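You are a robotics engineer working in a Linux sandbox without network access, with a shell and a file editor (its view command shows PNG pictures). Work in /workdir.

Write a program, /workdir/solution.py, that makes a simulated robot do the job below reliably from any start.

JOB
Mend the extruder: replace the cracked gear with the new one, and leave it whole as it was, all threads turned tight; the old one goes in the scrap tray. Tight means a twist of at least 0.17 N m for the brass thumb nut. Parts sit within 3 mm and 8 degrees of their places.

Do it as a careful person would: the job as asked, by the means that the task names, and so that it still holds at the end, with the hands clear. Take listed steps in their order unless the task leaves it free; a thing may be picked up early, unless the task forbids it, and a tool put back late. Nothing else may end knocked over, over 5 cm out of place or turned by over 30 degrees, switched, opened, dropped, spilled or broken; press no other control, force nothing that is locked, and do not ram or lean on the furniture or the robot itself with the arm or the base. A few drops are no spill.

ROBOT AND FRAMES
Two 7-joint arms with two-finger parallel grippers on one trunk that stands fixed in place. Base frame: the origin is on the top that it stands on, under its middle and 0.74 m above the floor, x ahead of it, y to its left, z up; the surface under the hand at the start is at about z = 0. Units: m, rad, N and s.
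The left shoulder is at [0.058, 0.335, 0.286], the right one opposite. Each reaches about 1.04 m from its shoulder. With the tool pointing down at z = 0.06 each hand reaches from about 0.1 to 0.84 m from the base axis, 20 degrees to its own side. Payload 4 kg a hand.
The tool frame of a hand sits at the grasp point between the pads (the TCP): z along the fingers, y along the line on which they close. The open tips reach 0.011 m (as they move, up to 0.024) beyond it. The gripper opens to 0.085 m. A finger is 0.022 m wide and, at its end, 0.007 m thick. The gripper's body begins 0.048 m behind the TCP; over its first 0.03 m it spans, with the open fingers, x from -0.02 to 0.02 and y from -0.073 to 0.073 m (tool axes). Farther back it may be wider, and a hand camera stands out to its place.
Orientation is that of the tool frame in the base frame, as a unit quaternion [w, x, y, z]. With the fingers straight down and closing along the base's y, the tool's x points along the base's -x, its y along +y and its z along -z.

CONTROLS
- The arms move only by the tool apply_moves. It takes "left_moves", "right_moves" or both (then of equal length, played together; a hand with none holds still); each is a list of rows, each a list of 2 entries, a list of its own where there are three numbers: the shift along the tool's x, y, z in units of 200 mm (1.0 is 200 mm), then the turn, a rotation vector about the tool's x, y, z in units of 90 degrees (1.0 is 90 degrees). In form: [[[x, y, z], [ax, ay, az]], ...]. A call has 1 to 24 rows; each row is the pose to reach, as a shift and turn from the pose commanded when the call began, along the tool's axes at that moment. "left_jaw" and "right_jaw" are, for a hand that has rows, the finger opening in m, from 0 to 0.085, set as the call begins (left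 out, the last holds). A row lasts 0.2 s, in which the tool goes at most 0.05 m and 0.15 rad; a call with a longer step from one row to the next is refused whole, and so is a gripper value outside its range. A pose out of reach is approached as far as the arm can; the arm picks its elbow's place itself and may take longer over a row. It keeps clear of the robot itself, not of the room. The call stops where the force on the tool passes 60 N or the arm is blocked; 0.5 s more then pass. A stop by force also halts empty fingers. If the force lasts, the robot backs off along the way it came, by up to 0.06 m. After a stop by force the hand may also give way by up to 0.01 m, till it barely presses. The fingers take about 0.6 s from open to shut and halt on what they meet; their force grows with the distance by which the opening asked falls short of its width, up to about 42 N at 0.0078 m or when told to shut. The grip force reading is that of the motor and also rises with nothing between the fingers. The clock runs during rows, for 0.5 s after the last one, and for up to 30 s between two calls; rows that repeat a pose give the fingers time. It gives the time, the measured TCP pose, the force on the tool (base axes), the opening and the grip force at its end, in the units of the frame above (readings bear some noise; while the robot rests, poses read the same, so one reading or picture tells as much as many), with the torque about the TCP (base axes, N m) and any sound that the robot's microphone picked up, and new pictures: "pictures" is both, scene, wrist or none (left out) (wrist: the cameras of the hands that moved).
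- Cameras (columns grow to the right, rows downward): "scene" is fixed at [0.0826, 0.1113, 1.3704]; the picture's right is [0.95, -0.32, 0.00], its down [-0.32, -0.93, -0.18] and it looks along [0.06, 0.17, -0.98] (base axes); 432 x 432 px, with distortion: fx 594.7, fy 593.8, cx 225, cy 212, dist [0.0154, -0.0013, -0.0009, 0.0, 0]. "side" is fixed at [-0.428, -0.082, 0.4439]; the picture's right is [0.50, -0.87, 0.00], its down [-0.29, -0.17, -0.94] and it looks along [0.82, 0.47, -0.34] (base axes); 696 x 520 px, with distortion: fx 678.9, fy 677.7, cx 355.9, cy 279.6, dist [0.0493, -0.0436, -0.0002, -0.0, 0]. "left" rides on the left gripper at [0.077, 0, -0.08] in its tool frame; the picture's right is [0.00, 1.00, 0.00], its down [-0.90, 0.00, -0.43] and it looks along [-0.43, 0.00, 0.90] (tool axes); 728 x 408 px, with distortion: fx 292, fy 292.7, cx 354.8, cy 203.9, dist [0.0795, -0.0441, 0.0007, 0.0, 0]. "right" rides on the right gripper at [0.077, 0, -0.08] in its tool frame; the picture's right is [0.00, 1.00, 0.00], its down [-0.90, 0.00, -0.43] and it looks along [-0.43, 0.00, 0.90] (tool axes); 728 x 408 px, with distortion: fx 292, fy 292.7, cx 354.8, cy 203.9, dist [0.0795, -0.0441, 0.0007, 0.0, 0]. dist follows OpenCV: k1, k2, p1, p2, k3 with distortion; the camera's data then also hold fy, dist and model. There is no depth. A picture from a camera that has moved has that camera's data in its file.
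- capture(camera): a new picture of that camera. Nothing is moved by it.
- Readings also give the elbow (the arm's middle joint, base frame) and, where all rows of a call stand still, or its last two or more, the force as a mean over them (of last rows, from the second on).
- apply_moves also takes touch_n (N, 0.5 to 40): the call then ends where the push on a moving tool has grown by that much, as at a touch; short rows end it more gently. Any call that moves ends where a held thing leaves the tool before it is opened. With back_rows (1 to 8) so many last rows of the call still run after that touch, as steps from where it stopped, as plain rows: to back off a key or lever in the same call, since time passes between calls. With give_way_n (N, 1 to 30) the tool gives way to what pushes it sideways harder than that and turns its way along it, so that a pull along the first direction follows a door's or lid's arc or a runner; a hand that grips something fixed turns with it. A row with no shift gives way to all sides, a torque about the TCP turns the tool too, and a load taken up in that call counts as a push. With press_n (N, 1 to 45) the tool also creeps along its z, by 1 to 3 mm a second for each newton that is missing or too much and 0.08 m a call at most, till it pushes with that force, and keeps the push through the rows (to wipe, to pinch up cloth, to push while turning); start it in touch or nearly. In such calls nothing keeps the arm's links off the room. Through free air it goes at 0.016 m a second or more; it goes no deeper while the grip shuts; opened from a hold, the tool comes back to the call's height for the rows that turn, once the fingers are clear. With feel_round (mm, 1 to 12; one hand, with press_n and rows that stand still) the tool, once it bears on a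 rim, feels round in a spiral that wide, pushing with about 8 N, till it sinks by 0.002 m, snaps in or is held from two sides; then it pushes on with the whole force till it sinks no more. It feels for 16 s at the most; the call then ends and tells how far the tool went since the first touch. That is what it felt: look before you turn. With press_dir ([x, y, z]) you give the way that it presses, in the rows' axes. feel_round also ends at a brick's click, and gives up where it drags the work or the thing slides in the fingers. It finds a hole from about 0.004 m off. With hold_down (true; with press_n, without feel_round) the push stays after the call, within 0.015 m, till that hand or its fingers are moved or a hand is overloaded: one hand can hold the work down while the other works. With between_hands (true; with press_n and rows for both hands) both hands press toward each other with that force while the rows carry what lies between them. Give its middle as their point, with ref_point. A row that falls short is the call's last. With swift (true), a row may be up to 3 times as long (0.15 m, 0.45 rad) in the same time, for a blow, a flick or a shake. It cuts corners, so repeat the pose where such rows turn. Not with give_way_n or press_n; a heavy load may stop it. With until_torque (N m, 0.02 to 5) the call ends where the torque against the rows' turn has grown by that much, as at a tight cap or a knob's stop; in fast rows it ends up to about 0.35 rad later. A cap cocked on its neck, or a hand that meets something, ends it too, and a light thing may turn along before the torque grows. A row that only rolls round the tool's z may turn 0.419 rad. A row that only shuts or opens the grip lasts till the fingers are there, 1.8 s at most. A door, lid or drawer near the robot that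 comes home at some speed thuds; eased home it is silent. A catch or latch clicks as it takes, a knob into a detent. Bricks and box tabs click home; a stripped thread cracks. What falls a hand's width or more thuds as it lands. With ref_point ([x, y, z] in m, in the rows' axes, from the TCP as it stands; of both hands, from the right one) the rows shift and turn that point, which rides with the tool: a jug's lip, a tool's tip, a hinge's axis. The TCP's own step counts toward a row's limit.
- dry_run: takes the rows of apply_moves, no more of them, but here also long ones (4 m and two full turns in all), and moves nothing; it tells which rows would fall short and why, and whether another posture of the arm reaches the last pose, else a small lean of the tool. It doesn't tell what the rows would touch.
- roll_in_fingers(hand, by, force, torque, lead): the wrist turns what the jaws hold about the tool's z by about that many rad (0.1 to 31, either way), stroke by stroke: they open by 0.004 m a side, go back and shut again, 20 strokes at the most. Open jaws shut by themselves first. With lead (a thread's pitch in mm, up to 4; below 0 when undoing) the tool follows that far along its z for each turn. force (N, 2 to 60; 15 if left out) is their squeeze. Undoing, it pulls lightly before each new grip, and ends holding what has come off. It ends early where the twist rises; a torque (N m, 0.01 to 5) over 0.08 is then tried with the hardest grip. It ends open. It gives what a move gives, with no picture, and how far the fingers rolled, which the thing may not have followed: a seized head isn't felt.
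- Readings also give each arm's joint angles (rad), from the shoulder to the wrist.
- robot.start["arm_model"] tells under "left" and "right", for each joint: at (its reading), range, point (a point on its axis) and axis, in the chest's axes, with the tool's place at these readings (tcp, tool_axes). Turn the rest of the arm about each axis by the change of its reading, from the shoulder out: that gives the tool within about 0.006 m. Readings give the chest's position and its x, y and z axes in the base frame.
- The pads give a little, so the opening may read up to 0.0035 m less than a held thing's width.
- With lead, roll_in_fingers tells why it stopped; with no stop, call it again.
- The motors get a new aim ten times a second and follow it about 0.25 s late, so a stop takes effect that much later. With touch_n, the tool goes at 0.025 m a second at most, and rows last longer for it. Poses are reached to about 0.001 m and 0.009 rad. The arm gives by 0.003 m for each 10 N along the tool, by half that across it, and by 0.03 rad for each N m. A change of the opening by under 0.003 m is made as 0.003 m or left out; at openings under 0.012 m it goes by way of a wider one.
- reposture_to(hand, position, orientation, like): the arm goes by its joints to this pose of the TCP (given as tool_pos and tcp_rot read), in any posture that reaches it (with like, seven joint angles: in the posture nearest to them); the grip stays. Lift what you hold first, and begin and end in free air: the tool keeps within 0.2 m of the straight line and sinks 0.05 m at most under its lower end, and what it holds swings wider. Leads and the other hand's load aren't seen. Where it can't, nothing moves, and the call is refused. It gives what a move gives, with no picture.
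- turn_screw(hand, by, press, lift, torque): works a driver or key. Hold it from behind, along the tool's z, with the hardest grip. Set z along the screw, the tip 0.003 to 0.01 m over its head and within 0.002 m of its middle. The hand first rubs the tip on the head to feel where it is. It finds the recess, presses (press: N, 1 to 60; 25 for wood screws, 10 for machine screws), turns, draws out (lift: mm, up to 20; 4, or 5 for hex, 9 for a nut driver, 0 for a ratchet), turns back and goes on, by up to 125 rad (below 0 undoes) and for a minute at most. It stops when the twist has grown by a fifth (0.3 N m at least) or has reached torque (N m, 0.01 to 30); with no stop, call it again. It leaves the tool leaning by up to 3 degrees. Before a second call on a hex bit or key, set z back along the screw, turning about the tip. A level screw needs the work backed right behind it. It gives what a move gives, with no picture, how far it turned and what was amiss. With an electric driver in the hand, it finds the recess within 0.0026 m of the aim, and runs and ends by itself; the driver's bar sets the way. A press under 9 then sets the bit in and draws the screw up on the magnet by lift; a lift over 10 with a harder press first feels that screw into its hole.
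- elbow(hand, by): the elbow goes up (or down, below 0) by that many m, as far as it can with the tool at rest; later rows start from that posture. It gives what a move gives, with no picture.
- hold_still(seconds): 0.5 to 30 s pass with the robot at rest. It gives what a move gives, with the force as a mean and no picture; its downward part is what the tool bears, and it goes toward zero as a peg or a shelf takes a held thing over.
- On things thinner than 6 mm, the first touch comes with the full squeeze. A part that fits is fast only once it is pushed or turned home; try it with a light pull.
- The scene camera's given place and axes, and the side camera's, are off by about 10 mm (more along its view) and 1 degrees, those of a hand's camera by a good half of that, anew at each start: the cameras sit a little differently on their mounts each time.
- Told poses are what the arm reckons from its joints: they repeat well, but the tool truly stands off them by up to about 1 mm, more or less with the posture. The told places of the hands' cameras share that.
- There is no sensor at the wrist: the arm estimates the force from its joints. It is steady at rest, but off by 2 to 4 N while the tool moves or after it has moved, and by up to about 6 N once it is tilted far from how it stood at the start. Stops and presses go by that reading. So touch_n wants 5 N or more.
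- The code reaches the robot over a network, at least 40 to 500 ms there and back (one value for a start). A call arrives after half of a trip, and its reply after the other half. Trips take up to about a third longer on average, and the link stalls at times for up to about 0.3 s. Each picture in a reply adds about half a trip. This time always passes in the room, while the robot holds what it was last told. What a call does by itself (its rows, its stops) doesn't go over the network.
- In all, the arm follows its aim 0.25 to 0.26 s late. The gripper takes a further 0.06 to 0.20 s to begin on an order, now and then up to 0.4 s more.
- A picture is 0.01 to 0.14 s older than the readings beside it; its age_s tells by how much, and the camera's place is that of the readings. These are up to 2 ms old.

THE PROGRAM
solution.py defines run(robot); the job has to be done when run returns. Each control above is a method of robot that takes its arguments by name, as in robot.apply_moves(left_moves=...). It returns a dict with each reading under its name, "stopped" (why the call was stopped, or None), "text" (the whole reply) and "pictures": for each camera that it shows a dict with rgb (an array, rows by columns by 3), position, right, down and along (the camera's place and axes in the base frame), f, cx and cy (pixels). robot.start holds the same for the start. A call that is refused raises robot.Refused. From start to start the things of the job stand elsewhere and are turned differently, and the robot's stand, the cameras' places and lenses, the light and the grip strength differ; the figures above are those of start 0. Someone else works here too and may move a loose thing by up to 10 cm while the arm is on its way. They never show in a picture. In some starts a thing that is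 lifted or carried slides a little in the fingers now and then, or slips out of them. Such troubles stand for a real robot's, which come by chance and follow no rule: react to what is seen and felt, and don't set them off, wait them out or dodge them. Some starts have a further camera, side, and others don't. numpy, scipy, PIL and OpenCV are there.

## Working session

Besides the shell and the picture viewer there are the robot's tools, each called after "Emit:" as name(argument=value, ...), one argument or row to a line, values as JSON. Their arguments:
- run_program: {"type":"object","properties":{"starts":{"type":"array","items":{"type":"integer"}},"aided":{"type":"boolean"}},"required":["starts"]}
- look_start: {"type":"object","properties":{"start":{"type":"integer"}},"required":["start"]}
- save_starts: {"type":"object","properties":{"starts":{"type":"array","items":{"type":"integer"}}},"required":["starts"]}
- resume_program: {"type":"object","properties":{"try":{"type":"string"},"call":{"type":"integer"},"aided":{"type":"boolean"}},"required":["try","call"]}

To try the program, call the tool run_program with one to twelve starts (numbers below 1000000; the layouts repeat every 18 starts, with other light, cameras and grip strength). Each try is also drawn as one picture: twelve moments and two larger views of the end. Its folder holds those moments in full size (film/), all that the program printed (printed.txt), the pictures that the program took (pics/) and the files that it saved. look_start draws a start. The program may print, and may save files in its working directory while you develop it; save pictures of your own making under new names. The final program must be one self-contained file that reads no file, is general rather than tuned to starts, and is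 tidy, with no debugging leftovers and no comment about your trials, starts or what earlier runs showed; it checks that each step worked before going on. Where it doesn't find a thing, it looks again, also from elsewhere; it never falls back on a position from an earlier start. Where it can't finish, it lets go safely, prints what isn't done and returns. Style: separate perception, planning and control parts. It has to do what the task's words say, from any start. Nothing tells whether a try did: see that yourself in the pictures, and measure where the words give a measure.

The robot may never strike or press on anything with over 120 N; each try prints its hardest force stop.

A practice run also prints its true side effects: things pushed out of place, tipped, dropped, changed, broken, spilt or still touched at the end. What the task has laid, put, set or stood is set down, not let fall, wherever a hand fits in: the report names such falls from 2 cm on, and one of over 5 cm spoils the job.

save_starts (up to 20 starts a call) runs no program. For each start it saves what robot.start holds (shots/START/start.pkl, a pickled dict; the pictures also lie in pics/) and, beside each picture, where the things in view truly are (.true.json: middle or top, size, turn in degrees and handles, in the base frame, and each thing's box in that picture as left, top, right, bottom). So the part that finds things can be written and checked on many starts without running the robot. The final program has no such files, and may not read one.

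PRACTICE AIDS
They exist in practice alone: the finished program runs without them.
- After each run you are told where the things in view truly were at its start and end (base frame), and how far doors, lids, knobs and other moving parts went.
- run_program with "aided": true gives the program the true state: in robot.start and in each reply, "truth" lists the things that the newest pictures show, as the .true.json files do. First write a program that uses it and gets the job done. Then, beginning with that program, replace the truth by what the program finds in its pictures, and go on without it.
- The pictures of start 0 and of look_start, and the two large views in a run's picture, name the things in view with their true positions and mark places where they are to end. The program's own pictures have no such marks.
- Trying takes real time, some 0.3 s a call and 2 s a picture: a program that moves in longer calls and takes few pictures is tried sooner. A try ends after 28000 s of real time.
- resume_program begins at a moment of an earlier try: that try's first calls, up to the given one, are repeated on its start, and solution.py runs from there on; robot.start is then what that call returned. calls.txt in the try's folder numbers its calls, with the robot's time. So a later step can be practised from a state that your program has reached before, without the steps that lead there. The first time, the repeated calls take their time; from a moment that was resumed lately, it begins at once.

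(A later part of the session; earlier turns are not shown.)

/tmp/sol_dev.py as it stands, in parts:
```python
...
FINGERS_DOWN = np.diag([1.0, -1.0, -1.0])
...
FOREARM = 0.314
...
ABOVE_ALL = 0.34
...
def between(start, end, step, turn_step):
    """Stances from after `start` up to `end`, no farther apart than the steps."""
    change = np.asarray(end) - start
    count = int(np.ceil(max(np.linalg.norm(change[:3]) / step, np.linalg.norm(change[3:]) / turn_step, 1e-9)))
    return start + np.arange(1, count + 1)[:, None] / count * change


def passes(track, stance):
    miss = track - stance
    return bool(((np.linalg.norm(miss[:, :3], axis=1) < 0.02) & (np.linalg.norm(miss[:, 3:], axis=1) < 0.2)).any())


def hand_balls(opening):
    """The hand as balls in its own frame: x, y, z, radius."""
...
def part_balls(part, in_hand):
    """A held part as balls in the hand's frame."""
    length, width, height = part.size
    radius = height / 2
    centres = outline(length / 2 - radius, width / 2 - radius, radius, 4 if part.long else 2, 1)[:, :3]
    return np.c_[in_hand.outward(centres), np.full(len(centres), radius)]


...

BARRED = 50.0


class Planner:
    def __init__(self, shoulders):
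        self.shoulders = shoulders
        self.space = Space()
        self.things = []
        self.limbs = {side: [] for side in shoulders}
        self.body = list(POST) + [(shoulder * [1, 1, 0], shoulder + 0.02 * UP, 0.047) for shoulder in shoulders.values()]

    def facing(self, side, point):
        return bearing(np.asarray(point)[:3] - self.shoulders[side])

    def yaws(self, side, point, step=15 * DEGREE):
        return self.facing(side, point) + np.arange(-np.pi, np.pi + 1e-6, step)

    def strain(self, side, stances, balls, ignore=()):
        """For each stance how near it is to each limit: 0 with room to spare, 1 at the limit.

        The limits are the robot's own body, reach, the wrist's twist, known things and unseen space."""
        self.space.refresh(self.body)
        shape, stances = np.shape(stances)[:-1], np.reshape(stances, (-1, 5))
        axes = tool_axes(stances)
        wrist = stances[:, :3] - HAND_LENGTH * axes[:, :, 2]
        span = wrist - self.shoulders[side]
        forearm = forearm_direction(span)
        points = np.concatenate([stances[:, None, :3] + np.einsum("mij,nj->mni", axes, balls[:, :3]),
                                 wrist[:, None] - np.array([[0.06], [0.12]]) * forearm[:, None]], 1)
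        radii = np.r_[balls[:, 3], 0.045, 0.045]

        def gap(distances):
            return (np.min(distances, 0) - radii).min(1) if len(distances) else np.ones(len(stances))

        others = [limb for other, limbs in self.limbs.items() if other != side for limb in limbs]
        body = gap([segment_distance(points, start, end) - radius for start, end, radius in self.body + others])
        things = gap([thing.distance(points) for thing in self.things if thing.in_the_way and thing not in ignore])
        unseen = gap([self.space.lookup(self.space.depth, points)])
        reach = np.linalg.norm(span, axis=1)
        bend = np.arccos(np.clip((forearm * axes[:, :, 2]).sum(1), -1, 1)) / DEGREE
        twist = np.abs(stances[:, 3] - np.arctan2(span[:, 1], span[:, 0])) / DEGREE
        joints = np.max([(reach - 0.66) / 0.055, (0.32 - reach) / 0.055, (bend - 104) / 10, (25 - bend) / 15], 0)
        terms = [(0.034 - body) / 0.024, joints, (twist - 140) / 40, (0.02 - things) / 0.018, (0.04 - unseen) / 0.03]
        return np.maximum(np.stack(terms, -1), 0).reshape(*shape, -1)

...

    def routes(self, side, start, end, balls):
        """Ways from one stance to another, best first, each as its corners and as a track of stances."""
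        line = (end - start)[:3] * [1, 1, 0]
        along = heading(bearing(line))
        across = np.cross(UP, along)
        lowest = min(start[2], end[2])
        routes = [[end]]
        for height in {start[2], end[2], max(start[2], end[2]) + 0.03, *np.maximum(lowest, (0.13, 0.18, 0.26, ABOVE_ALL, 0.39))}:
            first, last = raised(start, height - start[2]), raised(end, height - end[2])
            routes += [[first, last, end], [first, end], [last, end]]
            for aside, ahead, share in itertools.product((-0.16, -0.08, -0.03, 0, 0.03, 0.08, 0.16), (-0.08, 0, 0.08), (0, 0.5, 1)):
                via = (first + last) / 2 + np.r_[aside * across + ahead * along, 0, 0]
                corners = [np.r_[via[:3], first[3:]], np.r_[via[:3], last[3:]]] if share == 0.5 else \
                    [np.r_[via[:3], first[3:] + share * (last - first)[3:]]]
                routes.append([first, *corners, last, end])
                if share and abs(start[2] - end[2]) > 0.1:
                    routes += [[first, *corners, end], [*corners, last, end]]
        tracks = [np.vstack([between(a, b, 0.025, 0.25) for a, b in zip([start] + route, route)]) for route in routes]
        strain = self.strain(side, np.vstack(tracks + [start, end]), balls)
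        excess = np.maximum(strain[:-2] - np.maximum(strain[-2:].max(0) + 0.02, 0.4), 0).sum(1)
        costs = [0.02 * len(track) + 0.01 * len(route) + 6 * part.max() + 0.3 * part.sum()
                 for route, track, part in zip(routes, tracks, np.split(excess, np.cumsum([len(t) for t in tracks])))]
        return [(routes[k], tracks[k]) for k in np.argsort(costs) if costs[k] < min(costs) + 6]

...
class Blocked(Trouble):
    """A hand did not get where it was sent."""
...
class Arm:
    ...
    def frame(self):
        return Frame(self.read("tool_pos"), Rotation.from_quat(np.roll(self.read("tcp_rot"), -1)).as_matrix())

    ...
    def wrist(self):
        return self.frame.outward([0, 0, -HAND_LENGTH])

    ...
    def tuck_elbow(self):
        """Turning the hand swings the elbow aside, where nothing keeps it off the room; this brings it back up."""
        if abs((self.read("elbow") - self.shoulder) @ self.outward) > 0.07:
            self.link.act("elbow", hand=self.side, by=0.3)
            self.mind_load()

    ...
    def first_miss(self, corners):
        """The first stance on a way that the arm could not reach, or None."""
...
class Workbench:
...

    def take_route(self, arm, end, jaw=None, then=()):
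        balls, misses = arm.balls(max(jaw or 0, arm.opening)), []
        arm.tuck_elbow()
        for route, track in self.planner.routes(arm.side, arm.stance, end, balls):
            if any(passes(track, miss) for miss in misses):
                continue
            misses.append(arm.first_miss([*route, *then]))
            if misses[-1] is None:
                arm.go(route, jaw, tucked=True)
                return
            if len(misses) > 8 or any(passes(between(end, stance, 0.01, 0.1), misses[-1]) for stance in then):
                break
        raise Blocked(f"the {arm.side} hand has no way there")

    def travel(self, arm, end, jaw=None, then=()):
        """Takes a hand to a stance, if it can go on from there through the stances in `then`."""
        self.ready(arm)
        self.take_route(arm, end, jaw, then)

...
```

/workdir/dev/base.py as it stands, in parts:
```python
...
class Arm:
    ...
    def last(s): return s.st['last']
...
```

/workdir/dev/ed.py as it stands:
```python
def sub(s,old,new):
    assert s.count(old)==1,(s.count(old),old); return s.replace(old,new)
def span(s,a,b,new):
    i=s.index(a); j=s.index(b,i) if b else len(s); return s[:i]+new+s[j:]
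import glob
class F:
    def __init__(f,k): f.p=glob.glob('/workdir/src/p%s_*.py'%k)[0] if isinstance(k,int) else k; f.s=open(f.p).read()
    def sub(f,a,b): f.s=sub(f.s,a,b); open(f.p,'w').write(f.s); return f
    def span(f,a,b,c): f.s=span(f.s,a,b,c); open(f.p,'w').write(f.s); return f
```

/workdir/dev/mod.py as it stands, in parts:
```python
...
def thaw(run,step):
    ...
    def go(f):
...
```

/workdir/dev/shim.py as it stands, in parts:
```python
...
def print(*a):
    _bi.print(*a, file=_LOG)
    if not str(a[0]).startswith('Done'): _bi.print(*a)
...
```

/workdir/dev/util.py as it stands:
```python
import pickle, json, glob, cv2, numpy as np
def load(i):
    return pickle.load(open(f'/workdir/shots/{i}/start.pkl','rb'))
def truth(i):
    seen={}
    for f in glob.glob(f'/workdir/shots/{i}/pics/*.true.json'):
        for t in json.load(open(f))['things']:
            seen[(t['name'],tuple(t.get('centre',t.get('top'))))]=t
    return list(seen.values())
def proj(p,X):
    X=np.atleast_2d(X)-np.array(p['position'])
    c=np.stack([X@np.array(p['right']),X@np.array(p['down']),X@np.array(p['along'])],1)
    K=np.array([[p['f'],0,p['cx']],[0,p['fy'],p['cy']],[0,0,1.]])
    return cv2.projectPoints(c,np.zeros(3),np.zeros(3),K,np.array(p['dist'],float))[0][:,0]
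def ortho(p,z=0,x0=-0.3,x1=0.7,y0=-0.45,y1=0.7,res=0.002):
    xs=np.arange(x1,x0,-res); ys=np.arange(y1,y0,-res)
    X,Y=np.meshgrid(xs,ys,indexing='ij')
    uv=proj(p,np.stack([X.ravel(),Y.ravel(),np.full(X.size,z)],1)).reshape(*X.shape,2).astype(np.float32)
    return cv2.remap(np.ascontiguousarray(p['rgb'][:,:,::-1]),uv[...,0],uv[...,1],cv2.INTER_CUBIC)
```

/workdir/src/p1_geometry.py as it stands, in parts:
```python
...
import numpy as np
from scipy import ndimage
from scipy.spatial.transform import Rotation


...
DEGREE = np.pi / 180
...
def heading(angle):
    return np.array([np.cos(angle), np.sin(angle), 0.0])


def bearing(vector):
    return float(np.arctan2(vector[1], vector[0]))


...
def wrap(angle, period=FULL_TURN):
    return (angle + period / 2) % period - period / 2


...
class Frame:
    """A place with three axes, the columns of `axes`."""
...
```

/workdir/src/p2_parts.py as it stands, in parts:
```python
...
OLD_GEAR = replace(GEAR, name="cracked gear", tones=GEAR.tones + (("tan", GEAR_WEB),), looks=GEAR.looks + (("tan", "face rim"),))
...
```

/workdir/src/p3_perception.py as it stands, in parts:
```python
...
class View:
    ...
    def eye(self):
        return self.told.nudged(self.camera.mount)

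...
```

```bash
cd /workdir/dev && grep -n leaflet ../runs/029_start17/log.txt | cut -c1-150 | sed -n 6,22p; cat > t30.py <<'E'
from mod import *
r=thaw('029_start17',4); pl=r.planner
print([(t.part.name,t.frame.origin.round(3),round(t.frame.yaw/DEGREE)) for t in pl.things])
r.old_gear.in_the_way=False
start=np.array([0.1237,0.1918,0.1368,53.3*DEGREE,0]); end=np.array([0.576,0.1453,0.0781,72.9*DEGREE,0])
ih=Frame(np.array([0,0,0.039]),FINGERS_DOWN)
balls=np.vstack([hand_balls(0.0132),part_balls(OLD_GEAR,ih)])
R=pl.routes('right',start,end,balls); print(len(R))
for route,track in R[:6]+R[-6:]:
    s=pl.strain('right',track,balls); print(len(track),s.max(0).round(2),np.array(route)[:,:3].round(2).tolist())
print(pl.strain('right',np.array([start,end]),balls))
E
python t30.py
```

```text
53:   search leaflet reach 0.7 score 0.92 [0.2948 0.0968 0.    ] ERR [-2.2 -1.2 -0.5] yaw -1.9 (true tilt 0)
54:   search leaflet reach 0.03 score 0.95 [0.2924 0.0992 0.    ] 
55:   locate leaflet 0.62 [0.2973 0.1005 0.    ] ERR [ 0.3  2.5 -0.5] yaw 0.3 (true tilt 0)
56:   search leaflet reach 0.03 score 0.72 [0.3017 0.1015 0.    ] 
57:   locate leaflet NONE
58:   search leaflet reach 0.03 score 0.24 [0.2948 0.1015 0.    ] 
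59:   locate leaflet 0.47 [0.2969 0.0994 0.    ] ERR [-0.1  1.4 -0.5] yaw -0.1 (true tilt 0)
60:   search leaflet reach 0.03 score 0.36 [0.3086 0.0968 0.    ] 
61:   locate leaflet 0.56 [0.308  0.0975 0.    ] ERR [11.  -0.5 -0.5] yaw 0.3 (true tilt 0)
62:   search leaflet reach 0.03 score 0.47 [0.2948 0.1015 0.    ] 
63:   locate leaflet 0.48 [0.2977 0.0996 0.    ] ERR [ 0.7  1.6 -0.5] yaw 0.1 (true tilt 0)
64:   search leaflet reach 0.03 score 0.06 [0.2832 0.0945 0.    ] 
65:   locate leaflet NONE
66:   search leaflet reach 0.03 score 0.04 [0.2809 0.113  0.    ] 
67:   locate leaflet NONE
[('extruder', array([0.13 , 0.196, 0.   ]), -141), ('leaflet', array([0.297, 0.101, 0.   ]), -145), ('new gear', array([0.219, 0.367, 0.   ]), 45), ('scrap tray', array([0.542, 0.413, 0.   ]), 17), ('thumb nut', array([0.25 , 0.277, 0.   ]), -94), ('thumb nut', array([0.31 , 0.317, 0.   ]), -105), ('idler bridge', array([-0.031,  0.157,  0.   ]), -90), ('cracked gear', array([0.124, 0.191, 0.039]), -141)]
195
40 [0.   2.37 0.   0.62 0.18] [[0.12, 0.19, 0.34], [0.42, 0.08, 0.34], [0.58, 0.15, 0.34], [0.58, 0.15, 0.08]]
40 [0.   2.37 0.   0.62 0.18] [[0.12, 0.19, 0.34], [0.42, 0.08, 0.34], [0.58, 0.15, 0.34], [0.58, 0.15, 0.08]]
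43 [0.   2.37 0.   0.62 0.18] [[0.12, 0.19, 0.34], [0.25, 0.02, 0.34], [0.58, 0.15, 0.34], [0.58, 0.15, 0.08]]
43 [0.   2.37 0.   0.62 0.18] [[0.12, 0.19, 0.34], [0.25, 0.02, 0.34], [0.58, 0.15, 0.34], [0.58, 0.15, 0.08]]
42 [0.   2.37 0.   0.62 0.18] [[0.12, 0.19, 0.34], [0.42, 0.08, 0.34], [0.42, 0.08, 0.34], [0.58, 0.15, 0.34], [0.58, 0.15, 0.08]]
44 [0.   2.37 0.   0.62 0.18] [[0.12, 0.19, 0.34], [0.33, 0.01, 0.34], [0.58, 0.15, 0.34], [0.58, 0.15, 0.08]]
26 [0.   1.28 0.   2.44 0.18] [[0.12, 0.19, 0.18], [0.27, 0.18, 0.18], [0.58, 0.15, 0.18], [0.58, 0.15, 0.08]]
27 [0.   1.28 0.   2.44 0.18] [[0.12, 0.19, 0.18], [0.43, 0.19, 0.18], [0.58, 0.15, 0.18], [0.58, 0.15, 0.08]]
27 [0.   1.28 0.   2.44 0.44] [[0.12, 0.19, 0.18], [0.42, 0.08, 0.18], [0.58, 0.15, 0.18], [0.58, 0.15, 0.08]]
28 [0.   1.28 0.   2.44 0.18] [[0.12, 0.19, 0.18], [0.27, 0.18, 0.18], [0.27, 0.18, 0.18], [0.58, 0.15, 0.18], [0.58, 0.15, 0.08]]
26 [0.   1.28 0.   2.44 0.18] [[0.12, 0.19, 0.18], [0.27, 0.18, 0.18], [0.58, 0.15, 0.18], [0.58, 0.15, 0.08]]
30 [0.   1.64 0.   2.28 0.18] [[0.12, 0.19, 0.17], [0.37, 0.33, 0.17], [0.58, 0.15, 0.17], [0.58, 0.15, 0.08]]
[[0.     0.     0.     0.     0.    ]
 [0.     0.8864 0.     0.     0.1822]]
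```

```bash
cd /workdir/dev && grep -B2 "held up" ../runs/029_start7/log.txt | grep -v "^--\|TROUBLE" | sed -e 's/  */ /g' -e "s/{'[a-z_]*jaw': [0-9.]*}//" -e 's/F\[.*\]//' | cut -c1-140 | head -60; python - <<'E'
import pickle,numpy as np
d=pickle.load(open('/workdir/shots/0/start.pkl','rb'))
for s in ('left','right'): print(s,np.round(d['arm_model'][s]['range'],2).tolist())
print(d['arm_model']['right'].keys()); 
m=d['arm_model']['right']
for k in m: print(k,np.round(m[k],3).tolist() if not isinstance(m[k],str) else m[k])
E
```

```text
#497 t1125.5 r set_jaw<release<set_down n1  p[0.2164 0.0057 0.0332] y-75.0 l-55.0 o0.0248 g0  q7 -2.77 e0.03 
#498 t1126.6 r go<set_down<lay_aside n4 p[0.2122 0.0195 0.0433] y-75.1 l-54.9 o0.0248 g0  q7 -2.77 e0.03 
#560 t1299.5 r set_jaw<release<set_down n1  p[ 0.2174 -0.0015 0.0233] y-75.4 l-55.0 o0.0248 g0  q7 -2.72 e0.05 
#561 t1300.8 r go<set_down<lay_aside n5 p[0.2109 0.0244 0.0422] y-75.4 l-55.0 o0.0248 g0  q7 -2.70 e0.05 
#579 t1348.4 elbow tuck_elbow<go<travel n0 {'hand': 'left', 'by': 0.3} p[0.1332 0.5229 0.3418] y-29.5 l6.7 o0.0248 g0  q7 1.84 e-0.09 
#580 t1351.0 l go<travel<approach n10  p[0.165 0.3265 0.3139] y-67.0 l10.1 o0.0248 g0  q7 2.07 e-0.30 
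#627 t1472.5 r set_jaw<release<set_down n1  p[ 0.2176 -0.0006 0.0231] y-73.8 l-54.8 o0.0248 g0  q7 -2.72 e0.05 
#628 t1473.7 r go<set_down<lay_aside n4 p[0.2112 0.02 0.0385] y-73.8 l-54.8 o0.0248 g0  q7 -2.71 e0.04 
#647 t1523.3 elbow tuck_elbow<go<travel n0 {'hand': 'left', 'by': 0.3} p[0.1264 0.55 0.3397] y-21.9 l6.2 o0.0248 g0  q7 1.76 e-0.08 
#648 t1526.0 l go<travel<approach n10  p[0.1663 0.3322 0.3167] y-66.8 l10.2 o0.0248 g0  q7 2.16 e-0.30 
#661 t1562.3 l set_jaw<release<set_down n1  p[ 0.1779 -0.0419 0.0236] y45.2 l-55.1 o0.0248 g0  q7 -2.69 e-0.03 
#662 t1563.8 l go<set_down<lay_aside n4 p[ 0.1548 -0.0653 0.0665] y45.6 l-54.7 o0.0248 g0  q7 -2.66 e-0.02 
#693 t1651.8 r set_jaw<release<set_down n1  p[ 0.2187 -0.0006 0.0235] y-75.0 l-55.2 o0.0248 g0  q7 -2.72 e0.05 
#694 t1653.3 r go<set_down<lay_aside n5 p[0.2127 0.0188 0.0389] y-75.0 l-55.0 o0.0248 g0  q7 -2.71 e0.05 
#728 t1734.4 elbow tuck_elbow<go<travel n0 {'hand': 'left', 'by': 0.3} p[ 0.2138 -0.0664 0.103 ] y-28.2 l-20.0 o0.0140 g43  q7 -1.15 e-0.05 
#729 t1736.2 l go<travel<set_down n9 p[ 0.2291 -0.0677 0.1031] y-9.0 l-35.3 o0.0140 g43  q7 -1.64 e-0.14 
#730 t1738.8 elbow tuck_elbow<travel<set_down n0 {'hand': 'left', 'by': 0.3} p[ 0.2291 -0.0675 0.1029] y-9.0 l-35.3 o0.0140 g43  q7 -2.16 e-
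#732 t1742.2 l go<travel<set_down n6 p[ 0.2372 -0.0314 0.0794] y14.2 l-46.6 o0.0140 g43  q7 -2.56 e-0.05 
#1092 t2576.0 elbow tuck_elbow<go<travel n0 {'hand': 'left', 'by': 0.3} p[0.1427 0.4248 0.3384] y62.9 l-0.3 o0.0000 g35  q7 0.13 e-0.11 
#1093 t2578.8 l go<travel<approach n10  p[0.1761 0.1666 0.3055] y53.0 l0.1 o0.0000 g34  q7 -0.07 e-0.27 
left [[-3.05, 3.05], [-2.2, 2.2], [-3.05, 3.05], [0.03, 2.53], [-3.05, 3.05], [-2.04, 2.04], [-3.05, 3.05]]
right [[-3.05, 3.05], [-2.2, 2.2], [-3.05, 3.05], [0.03, 2.53], [-3.05, 3.05], [-2.04, 2.04], [-3.05, 3.05]]
dict_keys(['at', 'range', 'point', 'axis', 'slides', 'tcp', 'tool_axes'])
at [0.809, 0.389, -0.003, 1.472, 0.002, 1.281, 2.329]
range [[-3.054, 3.054], [-2.199, 2.199], [-3.054, 3.054], [0.035, 2.531], [-3.054, 3.054], [-2.042, 2.042], [-3.054, 3.054]]
point [[0.06, -0.33, -0.128], [0.064, -0.334, 0.0], [0.124, -0.28, 0.195], [0.174, -0.218, 0.389], [0.307, -0.069, 0.33], [0.376, 0.005, 0.3], [0.376, 0.005, 0.132]]
axis [[0.0, 0.0, 1.0], [-0.724, 0.69, 0.0], [-0.262, -0.274, -0.925], [-0.726, 0.688, 0.001], [-0.659, -0.696, 0.286], [-0.726, 0.688, -0.0], [-0.0, 0.0, 1.0]]Traceback (most recent call last):
  File "<stdin>", line 6, in <module>
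    return _wrapfunc(a, 'round', decimals=decimals, out=out)
    return _wrapit(obj, method, *args, **kwds)
    result = getattr(arr, method)(*args, **kwds)
numpy._core._exceptions._UFuncOutputCastingError: Cannot cast ufunc 'multiply' output from dtype('float64') to dtype('bool') with casting rule 'same_kind'
```

```bash
cd /workdir/dev && python lg.py 029_start7 0 1200 | grep -E "posture|INJECT|VERDICT|Dropped|release|===|set_jaw<close_on<pinch" | sed -e 's/F\[.*\] q7/q7/' -e 's/\[[0-9, ]*\] \[/[/' | cut -c1-150 | sed -n 1,75p
```

```text
=== step 0 begins after call 0
=== step 1 begins after call 30
INJECT thumb nut [0.0941 0.1346 0.1334] [ 0. -0. -0.]
 TROUBLE Dropped the thumb nut slipped out of the fingers
 posture thumb nut 0.67 [0.0953 0.1345 0.0835] tilt 9 low 75.5 ERR [ 1.3 -0.5 0.5] yaw 0.0 
VERDICT recovered thumb nut from 70 on seat 0.67/t9/z76
INJECT thumb nut [0.0041 0.1584 0.0869] [ 0. -0. -0.]
 TROUBLE Dropped the thumb nut slipped out of the fingers
 posture thumb nut 0.99 [0.0059 0.1596 0.007 ] tilt 0 low 0.0 ERR [ 0.9 -0.4 0. ] yaw 0.0 
VERDICT recovered thumb nut from 102 0.99/t0/z0
=== step 2 begins after call 117
#125 dry try_out<reach_nut<take_off | right hand would fall short: row 9 (row 9: the arm would meet the robot's body; short by 0.0 m and 0.052 rad; no
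 TROUBLE Dropped the thumb nut slipped out of the fingers
 posture thumb nut 0.71 [0.0809 0.2456 0.0835] tilt 6 low 75.8 ERR [-0.1 -0.4 0.5] yaw -0.0 
VERDICT recovered thumb nut from 201 on seat 0.71/t6/z76
 TROUBLE Dropped the thumb nut slipped out of the fingers
 posture thumb nut 0.71 [0.0819 0.2454 0.083 ] tilt 4 low 75.5 ERR [ 0.9 -0.6 0. ] yaw -0.0 
VERDICT recovered thumb nut from 229 on seat 0.71/t4/z76
#263 t648.3 r set_jaw<release<set_down n1 j0.0346 p[-0.0297 0.2271 0.0296] y-50.5 l15.4 o0.0348 g0 q7 -1.96 e0.04
=== step 3 begins after call 265
#278 t674.8 r set_jaw<release<set_down n1 j0.047 p[0.2281 0.13 0.0427] y-75.3 l-0.8 o0.0476 g0 q7 -2.34 e0.04
=== step 4 begins after call 280
#298 t707.7 r set_jaw<release<set_down n1 j0.024599999999999997 p[ 0.1226 -0.1861 0.0461] y66.5 l19.3 o0.0244 g0 q7 -0.26 e-0.05
=== step 5 begins after call 302
INJECT new gear [0.1252 0.0656 0.0722] [ 0. -0. 0.]
 TROUBLE Dropped the new gear slipped out of the fingers
 posture new gear 0.44 [0.1292 0.067 0.014 ] tilt 3 low -0.4 ERR [ 0.2 -1. 1. ] yaw 0.9 
#334 t773.5 r set_jaw<close_on<pinch n1 j0.0 p[0.1295 0.067 0.0398] y65.1 l0.1 o0.0132 g43 q7 -0.11 e0.02
 TROUBLE Dropped the new gear slipped out of the fingers
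 posture new gear 0.45 [0.1308 0.0675 0.013 ] tilt 2 low -0.9 ERR [ 0.8 -1.5 0. ] yaw 0.9 
#353 t813.6 r set_jaw<close_on<pinch n1 j0.0 p[0.1312 0.0683 0.0392] y79.8 l-0.3 o0.0140 g43 q7 0.09 e0.01
#359 t827.5 r set_jaw<release<set_down n1 j0.025 p[0.2085 0.2698 0.0391] y76.4 l-2.1 o0.0244 g0 q7 0.09 e0.02
 posture new gear 0.50 [0.2085 0.2697 0.013 ] tilt 2 low -0.9 ERR [ 0.5 -1.3 0. ] yaw 1.0 
VERDICT recovered new gear from 315 0.44/t3/z-0 0.45/t2/z-1 0.50/t2/z-1
INJECT new gear [0.2092 0.2707 0.1473] [-11. -2. 0.]
 TROUBLE Dropped the new gear slipped out of the fingers
 posture new gear 0.47 [0.2047 0.2876 0.013 ] tilt 3 low -1.4 ERR [ 0.7 -0.4 0. ] yaw 0.9 
VERDICT recovered new gear from 391 0.47/t3/z-1
#425 t949.2 r set_jaw<release<put_on n1 j0.024599999999999997 p[0.0869 0.1984 0.08 ] y-29.9 l-0.4 o0.0244 g0 q7 -1.82 e0.05
=== step 6 begins after call 427
INJECT idler bridge [0.1741 0.1534 0.1553] [13. 21. -0.]
 TROUBLE Dropped the idler bridge slipped out of the fingers
 posture idler bridge 1.10 [0.2666 0.1478 0.017 ] tilt 180 low 0.0 ERR [ 0.6 -0.2 0. ] yaw -180.0 (true tilt 180)
#464 t1023.3 r set_jaw<close_on<pinch n1 j0.0 p[0.2753 0.0916 0.0408] y-160.6 l30.0 o0.0140 g43 q7 1.21 e0.10
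 TROUBLE Dropped the idler bridge slipped out of the fingers
 posture idler bridge 1.12 [0.17 0.1674 0.017 ] tilt 180 low 0.0 ERR [ 0. -0.6 0. ] yaw -180.0 (true tilt 180)
#487 t1097.6 r set_jaw<close_on<pinch n1 j0.0 p[0.1799 0.1118 0.041 ] y-161.2 l25.1 o0.0140 g43 q7 0.90 e-0.03
#497 t1125.5 r set_jaw<release<set_down n1 j0.025 p[0.2164 0.0057 0.0332] y-75.0 l-55.0 o0.0248 g0 q7 -2.77 e0.03
 posture idler bridge 0.92 [ 0.1655 -0.0239 0.0185] tilt 89 low 0.1 ERR [-0.5 0.1 0.5] yaw -179.9 (true tilt 90)
#523 t1199.7 l set_jaw<close_on<pinch n1 j0.0 p[ 0.218 -0.0038 0.0331] y-75.2 l9.9 o0.0140 g43 q7 -0.11 e0.05
#530 t1218.3 l set_jaw<release<set_down n1 j0.025 p[ 0.1769 -0.0411 0.0239] y45.1 l-55.1 o0.0248 g0 q7 -2.69 e-0.03
 posture idler bridge 0.86 [ 0.2236 -0.069 0.0185] tilt 90 low 0.2 ERR [ 0.6 -1. 0.5] yaw 179.2 (true tilt 90)
#552 t1279.4 r set_jaw<close_on<pinch n1 j0.0 p[ 0.1735 -0.0443 0.0333] y58.1 l10.1 o0.0140 g42 q7 -0.22 e-0.03
#560 t1299.5 r set_jaw<release<set_down n1 j0.025 p[ 0.2174 -0.0015 0.0233] y-75.4 l-55.0 o0.0248 g0 q7 -2.72 e0.05
 posture idler bridge 0.91 [ 0.1757 -0.0469 0.0185] tilt 89 low -0.0 ERR [-0.3 -0.9 0.5] yaw -178.9 (true tilt 90)
#586 t1367.7 l set_jaw<close_on<pinch n1 j0.0 p[ 0.2244 -0.0199 0.0325] y-66.7 l9.9 o0.0140 g43 q7 0.20 e-0.03
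#588 dry travel<set_down<lay_aside | left hand would fall short: row 7 (row 7: the arm would meet the robot's body; short by 0.001 m and 0.052 rad; an
#589 dry travel<set_down<lay_aside | left hand would fall short: row 8 (row 8: the arm would meet the robot's body; short by 0.004 m and 0.175 rad; an
#590 dry travel<set_down<lay_aside | left hand would fall short: row 8 (row 8: the arm would meet the robot's body; short by 0.003 m and 0.105 rad; an
#597 t1389.5 l set_jaw<release<set_down n1 j0.025 p[ 0.1785 -0.0419 0.0267] y45.0 l-55.3 o0.0248 g0 q7 -2.69 e-0.03
 posture idler bridge 0.83 [ 0.2201 -0.0757 0.02 ] tilt 90 low 0.3 ERR [ 0.1 -0.7 2. ] yaw -179.0 (true tilt 90)
#619 t1451.2 r set_jaw<close_on<pinch n1 j0.0 p[ 0.1652 -0.063 0.0332] y70.9 l10.0 o0.0140 g43 q7 -0.19 e-0.04
#627 t1472.5 r set_jaw<release<set_down n1 j0.025 p[ 0.2176 -0.0006 0.0231] y-73.8 l-54.8 o0.0248 g0 q7 -2.72 e0.05
 posture idler bridge 0.92 [ 0.1748 -0.0514 0.0185] tilt 89 low -0.0 ERR [ 0.8 -0.4 0.5] yaw -178.9 (true tilt 90)
#654 t1543.1 l set_jaw<close_on<pinch n1 j0.0 p[ 0.2237 -0.0246 0.0325] y-66.8 l10.1 o0.0140 g43 q7 0.23 e-0.04
#661 t1562.3 l set_jaw<release<set_down n1 j0.025 p[ 0.1779 -0.0419 0.0236] y45.2 l-55.1 o0.0248 g0 q7 -2.69 e-0.03
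 posture idler bridge 0.86 [ 0.2338 -0.059 0.018 ] tilt 90 low -0.1 ERR [-1.2 -1. 0. ] yaw -178.8 (true tilt 90)
#685 t1631.8 r set_jaw<close_on<pinch n1 j0.0 p[ 0.1817 -0.0376 0.032 ] y62.3 l10.2 o0.0140 g42 q7 -0.04 e-0.00
#693 t1651.8 r set_jaw<release<set_down n1 j0.025 p[ 0.2187 -0.0006 0.0235] y-75.0 l-55.2 o0.0248 g0 q7 -2.72 e0.05
 posture idler bridge 0.92 [ 0.1746 -0.0443 0.0185] tilt 89 low -0.1 ERR [-0.4 -0.3 0.5] yaw -178.9 (true tilt 90)
#717 t1718.9 l set_jaw<close_on<pinch n1 j0.0 p[ 0.1218 -0.0624 0.0323] y-64.8 l10.1 o0.0140 g43 q7 0.24 e-0.09
#720 dry travel<set_down<lay_aside | left hand would fall short: row 5, 7 (row 5: the arm would meet the robot's body; short by 0.004 m and 0.052 rad;
#721 dry travel<set_down<lay_aside | left hand would fall short: row 6, 8 (row 6: the arm would meet the robot's body; short by 0.014 m and 0.157 rad;
#722 dry travel<set_down<lay_aside | left hand would fall short: row 7 (row 7: the arm would meet the robot's body; short by 0.014 m and 0.192 rad; an
#723 dry travel<set_down<lay_aside | left hand would fall short: row 6, 8 (row 6: the arm would meet the robot's body; short by 0.013 m and 0.157 rad;
```

```bash
cd /workdir/dev && python lg.py 029_start7 724 935 | grep -E "posture|INJECT|VERDICT|Dropped|release|===|set_jaw<close_on<pinch|#87[0-9]" | sed -e 's/F\[.*\] q7/q7/' -e 's/\[[0-9, ]*\] \[/[/' | cut -c1-150; python lg.py 029_start17 219 500 | grep posture | sed -e 's/\[[0-9, ]*\] \[/[/' | cut -c1-110
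```

```text
#724 dry travel<set_down<lay_aside | left hand would fall short: row 7, 9 (row 7: the arm would meet the robot's body; short by 0.017 m and 0.209 rad;
#725 dry travel<set_down<lay_aside | left hand would fall short: row 6 (row 6: the arm would meet the robot's body; short by 0.009 m and 0.105 rad; an
#738 t1752.6 l set_jaw<release<set_down n1 j0.025 p[0.2566 0.0805 0.0244] y45.3 l-55.1 o0.0248 g0 q7 -2.67 e-0.09
 posture idler bridge 0.81 [0.2371 0.1341 0.024 ] tilt 90 low 0.1 ERR [-0.9 0.1 6. ] yaw -179.0 (true tilt 90)
#762 t1817.0 r set_jaw<close_on<pinch n1 j0.0 p[0.198 0.1755 0.0438] y38.2 l10.1 o0.0140 g43 q7 -0.51 e-0.00
#770 t1835.7 r set_jaw<release<set_down n1 j0.025 p[ 0.2197 -0.0009 0.0275] y-79.8 l-55.2 o0.0252 g0 q7 -2.71 e0.06
 posture idler bridge 1.06 [ 0.1636 -0.0206 0.017 ] tilt 0 low 0.0 ERR [-0.4 -1.6 0. ] yaw 179.0 
VERDICT recovered idler bridge from 444 1.10/t180/z0 1.12/t180/z0 0.92/t89/z0 0.86/t90/z0 0.91/t89/z-0 0.83/t90/z0 0.92/t89/z-0 0.86/t90/z-0 0.92/t89/
INJECT idler bridge [ 0.1647 -0.0204 0.0732] [0. 0. 0.]
 TROUBLE Dropped the idler bridge slipped out of the fingers
 posture idler bridge 1.04 [ 0.1646 -0.0145 0.017 ] tilt 0 low 0.0 ERR [-1.4 -1.5 0. ] yaw -180.0 
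VERDICT recovered idler bridge from 803 1.04/t0/z0
#839 t1975.8 r set_jaw<release<put_on n1 j0.047 p[0.089 0.189 0.0812] y-83.5 l-0.3 o0.0476 g0 q7 -2.80 e0.04
=== step 7 begins after call 841
 TROUBLE Dropped the thumb nut slipped out of the fingers
 posture thumb nut 0.93 [-0.0658 0.2052 0.0075] tilt 178 low 0.1 ERR [ 0.2 -0.8 0.5] yaw -0.0 (true tilt 180)
#871 t2034.1 r go<travel<approach n9 j0.035 p[-0.0617 0.2019 0.0986] y-46.8 l29.8 o0.0348 g0 q7 -1.71 e-0.05
#872 t2037.8 r descend<close_on<pinch n14 p[-0.0632 0.2017 0.029 ] y-46.6 l30.1 o0.0348 g0 q7 -1.57 e-0.11
#873 t2039.5 r set_jaw<close_on<pinch n1 j0.0 p[-0.0631 0.2014 0.0287] y-46.6 l30.2 o0.0244 g43 q7 -1.57 e-0.11
#874 t2043.5 r ease_up<pinch<recover n15 {'touch_n': 13} p[-0.0632 0.2018 0.0994] y-46.6 l30.2 o0.0244 g42 q7 -1.68 e-0.05
#876 t2048.3 r go<travel<set_down n11 p[0.0744 0.1756 0.2446] y28.9 l-12.6 o0.0244 g43 q7 -1.26 e-0.01
#877 t2053.0 r go<travel<set_down n11 p[0.2143 0.1498 0.3896] y103.0 l-55.2 o0.0244 g42 q7 1.66 e-0.01
#878 t2055.9 r go<travel<set_down n10 p[0.2129 0.1485 0.0996] y103.7 l-55.0 o0.0000 g35 q7 3.06 e-0.01 STOP row 10: the held thing left the tool ['hea
 TROUBLE Dropped the thumb nut slipped out of the fingers
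#879 t2057.0 r set_jaw<empty_hands<recover n1 j0.0 p[0.2128 0.1485 0.0994] y103.7 l-55.0 o0.0000 g34 q7 3.06 e-0.01 ['heard: thud']
 posture thumb nut 0.29 [-0.2234 -0.3242 0.012 ] tilt 119 low -1.7 ERR [-228.4 -484.2 5. ] yaw -0.0 
 posture thumb nut 0.07 [0.0307 0.1698 0.012 ] tilt 87 low 0.2 ERR [25.7 9.8 5. ] yaw -0.0 
 posture new gear 0.13 [0.1131 0.2622 0.029 ] tilt 69 low -1.2 ERR [ 0.1 -0.8 -1. ] yaw 5.8 (true tilt 66)
 posture new gear 0.12 [0.1443 0.2509 0.033 ] tilt 106 low 7.6 ERR [ 31.3 -12.1 3. ] yaw 28.3 (true tilt 66)
 posture new gear 0.17 [0.1472 0.2512 0.025 ] tilt 99 low -1.7 ERR [ 34.2 -11.8 -5. ] yaw -11.4 (true tilt 66)
 posture new gear 0.13 [0.145 0.2512 0.0385] tilt 108 low 13.2 ERR [ 32. -11.8 8.5] yaw 30.0 (true tilt 66)
 posture new gear 0.06 [0.1724 0.2378 0.06 ] tilt 92 low 32.9 ERR [ 59.4 -25.2 30. ] yaw 5.6 (true tilt 66)
 posture new gear 0.15 [0.1443 0.2497 0.026 ] tilt 102 low -0.3 ERR [ 31.3 -13.3 -4. ] yaw -18.3 (true tilt 66
 posture new gear 0.13 [0.1445 0.2526 0.03 ] tilt 108 low 4.8 ERR [ 31.5 -10.4 0. ] yaw 14.7 (true tilt 66)
 posture new gear 0.04 [0.0658 0.162 0.0265] tilt 87 low -1.6 ERR [ -47.2 -101. -3.5] yaw -3.8 (true tilt 66)
 posture new gear 0.04 [0.1452 0.146 0.0275] tilt 99 low 0.7 ERR [ 32.2 -117. -2.5] yaw 15.7 (true tilt 66)
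```

```bash
cd /workdir/dev && cat > e1.py <<'E'
from ed import *
F(1).sub("from scipy import ndimage\n","from scipy import ndimage\nfrom scipy.sparse.csgraph import dijkstra\n")
f=F(4)
f.span("    def routes(self, side, start, end, balls):",None,'''    def roadmap(self, side, start, end, balls, laden):
        """The ways from one stance to another. They may be as strained as their ends are only close to these."""
        ends = np.array([start, end])
        at_ends = self.strain(side, ends, balls)

        def toll(stances):
            strain = self.strain(side, stances, balls)
            gaps = np.linalg.norm(stances[:, None, :3] - ends[:, :3], axis=2)
            granted = (at_ends + 0.02 - 6 * np.maximum(gaps - 0.03, 0)[:, :, None]).max(1)
            collides = (strain > np.maximum(granted + 0.25, 1))[:, 3:].any(1)
            excess = np.maximum(strain - np.maximum(granted, 0.4), 0).sum(1)
            return excess + BARRED * collides + 0.6 * laden * np.maximum(stances[:, 2] - 0.13, 0)

        return Roadmap(waypoints(start, end), toll)

''')
f.sub('''BARRED = 50.0

''','''BARRED = 50.0


def waypoints(start, end):
    """Two stances, then others straight over them, and more strewn round the line between them."""
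    heights = {start[2], end[2], max(start[2], end[2]) + 0.03, 0.13, 0.18, 0.26, ABOVE_ALL, 0.39}
    over = [(*foot[:2], z, *angles) for foot in (start, end) for z in heights if z >= foot[2]
            for angles in (start[3:], end[3:])]
    count, draw = 260, np.random.default_rng(0).uniform
    strewn = start + np.clip(draw(-0.2, 1.2, (count, 3)), 0, 1)[:, [0, 0, 0, 1, 2]] * (end - start)
    strewn[:, :2] += draw(-1, 1, (count, 2)) * np.linspace(0.03, 0.33, count)[:, None]
    strewn[:, 2] += draw(0, 1, count) ** 2 * (0.4 - strewn[:, 2])
    return np.vstack([start, end, over, strewn])


class Roadmap:
    """Straight legs between waypoints, from the first to the second. Legs are examined only as they look promising."""

    def __init__(self, points, toll):
        tolls = toll(points)
        self.points, tolls, self.toll = points[tolls < BARRED], tolls[tolls < BARRED], toll
        change = self.points[:, None] - self.points
        self.lengths = 0.02 + np.hypot(0.8 * np.linalg.norm(change[..., :3], axis=2), 0.08 * np.linalg.norm(change[..., 3:], axis=2))
        self.costs = 1.15 * self.lengths + 3 * np.maximum(tolls, tolls[:, None])
        self.examined = np.eye(len(tolls), dtype=bool)
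        self.shunned = []

    def shun(self, stance):
        self.shunned.append(stance)
        self.examined = np.isinf(self.costs)

    def examine(self, legs):
        tracks = [between(self.points[a], self.points[b], 0.02, 0.2) for a, b in legs]
        stances = np.vstack(tracks)
        tolls = self.toll(stances)
        for stance in self.shunned:
            tolls += np.exp(-(((stances - stance) / [0.06, 0.06, 0.06, 0.4, 0.4]) ** 2).sum(1))
        for (a, b), toll in zip(legs, np.split(tolls, np.cumsum([len(track) for track in tracks]))):
            cost = self.lengths[a, b] + 3 * toll.max() + 0.3 * toll.sum() if toll.max() < BARRED else np.inf
            self.costs[a, b], self.examined[a, b] = cost, True

    def best(self):
        """The corners of the best way, or None."""
        for _ in range(150):
            behind, before = dijkstra(self.costs, indices=0, return_predecessors=True)
            if np.isinf(behind[1]):
                break
            way = [1]
            while way[0]:
                way.insert(0, before[way[0]])
            if self.examined[way[:-1], way[1:]].all():
                return list(self.points[way[1:]])
            through = np.where(self.examined, np.inf, behind[:, None] + self.costs + dijkstra(self.costs.T, indices=1))
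            self.examine(np.column_stack(np.unravel_index(np.argpartition(through.ravel(), 150)[:150], through.shape)))
        return None

''')
f.sub('''        points = np.concatenate([stances[:, None, :3] + np.einsum("mij,nj->mni", axes, balls[:, :3]),
                                 wrist[:, None] - np.array([[0.06], [0.12]]) * forearm[:, None]], 1)
        radii = np.r_[balls[:, 3], 0.045, 0.045]
''','''        links = [wrist - back * forearm for back in (0.06, 0.13, 0.22, FOREARM)]
        links.append(0.7 * links[-1] + 0.3 * self.shoulders[side])
        points = np.concatenate([stances[:, None, :3] + np.einsum("mij,nj->mni", axes, balls[:, :3]), np.stack(links, 1)], 1)
        radii = np.r_[balls[:, 3], np.full(len(links), 0.045)]
''')
f.sub('''        twist = np.abs(stances[:, 3] - np.arctan2(span[:, 1], span[:, 0])) / DEGREE
        joints = np.max([(reach - 0.66) / 0.055, (0.32 - reach) / 0.055, (bend - 104) / 10, (25 - bend) / 15], 0)
''','''        way, aside = np.arctan2(span[:, 1], span[:, 0]), np.hypot(span[:, 1], span[:, 0])
        twist = np.abs(stances[:, 3] - way) / DEGREE
        joints = np.max([(reach - 0.66) / 0.055, (0.32 - reach) / 0.055, (bend - 104) / 10, (25 - bend) / 15,
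                         (0.28 - aside) / 0.12, (np.abs(way) / DEGREE - 120) / 25], 0)
''')
F(6).span("    def take_route(","    def travel(",'''    def take_route(self, arm, end, jaw=None, then=()):
        arm.tuck_elbow()
        roadmap = self.planner.roadmap(arm.side, arm.stance, end, arm.balls(max(jaw or 0, arm.opening)), bool(arm.load))
        for route in itertools.islice(iter(roadmap.best, None), 9):
            miss = arm.first_miss([*route, *then])
            if miss is None:
                return arm.go(route, jaw, tucked=True)
            if any(passes(between(end, stance, 0.01, 0.1), miss) for stance in then):
                break
            roadmap.shun(miss)
        raise Blocked(f"the {arm.side} hand has no way there")

''')
E
python e1.py && cat > t30.py <<'E'
from mod import *
import re
def travels(run):
    """(step, side, start, end) of the travels in a log"""
    step=0; last={}; out=[]; cur=None
    for l in open('/workdir/runs/%s/log.txt'%run):
        if l.startswith('==='): step=int(l.split()[2])
        m=re.match(r'#(\d+) t\S+ ([lr]) (\S+) .*p\[(.*?)\] y(\S+) l(\S+) o(\S+) g(\d+).* q7 (\S+)',l)
        if not m: 
            if 'capture' in l and cur: out.append(cur); cur=None
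            continue
        side={'l':'left','r':'right'}[m.group(2)]; p=np.array(m.group(4).split(),float); y=float(m.group(5))*DEGREE; ln=float(m.group(6))*DEGREE
        sh=np.array([.06,.33 if side=='left' else -.33,0]); w=p+0.31*np.sin(ln)*heading(y); near=bearing(w-sh)+float(m.group(9))*(1 if side=='right' else -1)
        st=np.r_[p,near+wrap(y-near),ln]
        if re.match(r'go<(travel|retire)',m.group(3)) and side in last:
            if cur and cur[2]!=side: out.append(cur); cur=None
            cur=[int(m.group(1)),step,side,cur[3] if cur else last[side],st,float(m.group(7)),int(m.group(8))>20]
        elif cur: out.append(cur); cur=None
        last[side]=st
    return out
if __name__=='__main__':
  run=sys.argv[1]; S={}
  for n,step,side,a,b,op,laden in travels(run)[int(sys.argv[2]):int(sys.argv[3])]:
    step=max(step,1)
    if step not in S: S[step]=thaw(run,step)
    pl=S[step].planner; pl.limbs={'left':[],'right':[]}; balls=hand_balls(op)
    t=time.time(); rm=pl.roadmap(side,a,b,balls,laden); R=rm.best(); t=time.time()-t
    if R is None: print(n,side,'NONE %.1fs'%t,a.round(2),b.round(2),pl.strain(side,np.array([a,b]),balls).round(1).tolist()); continue
    tr_=np.vstack([between(p,q,.01,.1) for p,q in zip([a]+R,R)])
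    print(n,side[0],'%.1fs'%t,rm.examined.sum(),pl.strain(side,tr_,balls).max(0).round(1),' '.join('(%d %d %d y%d)'%(*(c[:3]*100).round(),c[3]/DEGREE) for c in [a]+R))
E
python t30.py 029_start17 0 45
```

```text
5 l 0.3s 426 [0.  0.  0.2 0.  0.2] (42 53 34 y180) (6 81 34 y180)
9 r 0.1s 428 [0.  0.  0.  0.  0.2] (37 7 34 y180) (14 18 34 y187)
13 r 0.0s 412 [0. 0. 0. 0. 0.] (14 18 34 y187) (13 20 22 y173)
16 r 0.0s 383 [0. 0. 0. 0. 0.] (13 20 22 y173) (10 17 15 y177)
19 r 0.0s 387 [0. 0. 0. 0. 0.] (10 17 15 y177) (21 22 15 y169)
23 r 0.0s 387 [0.5 0.  0.  0.  0. ] (21 22 15 y169) (17 18 15 y111) (12 18 17 y83)
28 r 0.0s 385 [0.3 0.  0.  0.  0. ] (12 18 17 y83) (13 17 17 y51) (14 23 15 y-10)
31 r 0.0s 384 [0.3 0.  0.  0.  0. ] (14 23 15 y-10) (10 19 15 y-4) (7 17 15 y-2)
34 r 0.0s 390 [0.1 0.  0.  0.  0. ] (7 17 15 y-2) (17 23 13 y8)
69 r 0.0s 387 [0.  0.  0.  0.3 0. ] (17 23 14 y8) (21 24 11 y8) (25 28 7 y12)
76 r 0.2s 389 [0.  0.  0.  0.4 0. ] (25 28 10 y12) (13 18 13 y26) (9 16 13 y45)
111 r 0.1s 387 [0.  0.7 0.  0.2 0. ] (9 16 14 y45) (23 26 12 y39) (31 32 7 y39)
118 r 0.2s 391 [0.  0.6 0.  0.  0. ] (31 31 10 y38) (13 19 15 y39)
125 r 0.0s 370 [0.  0.  0.  0.  0.2] (13 20 14 y39) (4 12 11 y47) (-3 16 8 y90)
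131 r 0.2s 374 [0.2 0.  0.  0.  0.1] (-3 16 11 y89) (8 16 13 y53) (12 19 15 y53)
143 r 3.0s 6638 [0.  0.9 0.  0.5 0.7] (12 19 14 y53) (22 22 25 y65) (49 8 36 y72) (58 15 8 y72)
151 r 1.6s 5592 [0.  0.9 0.  1.  0.5] (58 14 11 y72) (46 8 35 y72) (37 7 34 y72)
157 l 0.4s 651 [0.  0.  0.  0.  0.6] (6 81 34 y180) (25 61 39 y100) (59 20 15 y70) (58 15 11 y70)
160 l 0.0s 318 [0.  0.  0.  0.  0.1] (58 15 11 y70) (57 15 16 y85)
163 l 0.0s 317 [0.  0.  0.  0.  0.1] (57 15 16 y85) (60 17 9 y74)
166 l 0.0s 310 [0.  0.  0.  0.1 0. ] (60 17 9 y74) (55 12 9 y79)
170 l 0.1s 306 [0.  0.  0.  0.  0.4] (55 12 9 y79) (58 19 11 y-19)
175 l 0.0s 321 [0.  0.  0.  0.  0.2] (58 19 11 y-19) (56 21 9 y-75) (57 16 9 y-115)
178 l 0.0s 313 [0.  0.  0.  0.  0.2] (57 16 9 y-115) (61 20 9 y-105)
183 l 0.1s 308 [0.  0.  0.  0.  0.3] (61 20 9 y-105) (59 22 11 y-103) (57 19 13 y-6) (58 15 11 y85)
191 l 0.1s 367 [0.  0.  0.  0.2 0. ] (58 15 8 y85) (54 37 12 y84)
194 l 0.0s 406 [0. 0. 0. 0. 0.] (54 37 12 y84) (55 42 8 y85)
199 l 0.0s 409 [0. 0. 0. 0. 0.] (54 42 11 y86) (54 38 16 y86)
203 l 0.6s 820 [0.  0.  0.  0.  0.6] (54 38 16 y86) (39 49 30 y86) (20 64 40 y86) (6 81 34 y86)
205 r 0.1s 406 [0.  0.2 0.  0.3 0.2] (37 7 34 y72) (32 18 29 y72) (22 36 11 y77)
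219 r 0.1s 391 [0.4 0.  0.  0.  0. ] (22 37 8 y77) (17 20 18 y141)
224 r 0.0s 400 [0. 0. 0. 0. 0.] (17 20 20 y141) (18 20 20 y168)
227 r 0.0s 395 [0.3 0.  0.  0.  0. ] (18 20 20 y168) (13 20 16 y174)
232 r 0.1s 389 [0.2 0.  0.  0.  0. ] (13 20 16 y174) (20 19 16 y165) (16 22 16 y69)
235 r 0.0s 395 [0.4 0.  0.  0.  0. ] (16 22 16 y69) (11 20 16 y-20)
238 r 0.0s 395 [0. 0. 0. 0. 0.] (11 20 16 y-20) (15 21 20 y-10)
241 r 0.0s 395 [0. 0. 0. 0. 0.] (15 21 20 y-10) (10 20 16 y-21)
245 r 0.0s 393 [0.4 0.  0.  0.  0. ] (10 20 16 y-21) (16 22 16 y69)
250 r 0.1s 390 [0.3 0.  0.  0.  0. ] (16 22 16 y69) (15 14 16 y88) (13 20 16 y174)
253 r 0.3s 853 [0.3 0.  0.  0.5 0.2] (13 20 16 y174) (17 21 21 y174) (37 6 34 y174)
256 r 0.2s 857 [0.  0.  0.  0.5 0.2] (37 6 34 y174) (26 18 25 y171) (22 23 16 y169)
260 r 0.0s 394 [0.4 0.  0.  0.  0. ] (22 23 16 y169) (18 19 16 y108) (16 23 16 y79)
263 r 0.0s 391 [0.4 0.  0.  0.  0. ] (16 23 16 y79) (16 22 16 y72) (15 24 16 y-10)
266 r 0.3s 857 [0.  0.  0.  0.3 0.2] (15 24 16 y-10) (18 24 21 y-1) (37 7 34 y0)
269 l 0.2s 522 [0.  0.3 0.  0.  0.5] (6 81 34 y86) (12 76 37 y75) (26 47 35 y3) (38 26 20 y-6)
```

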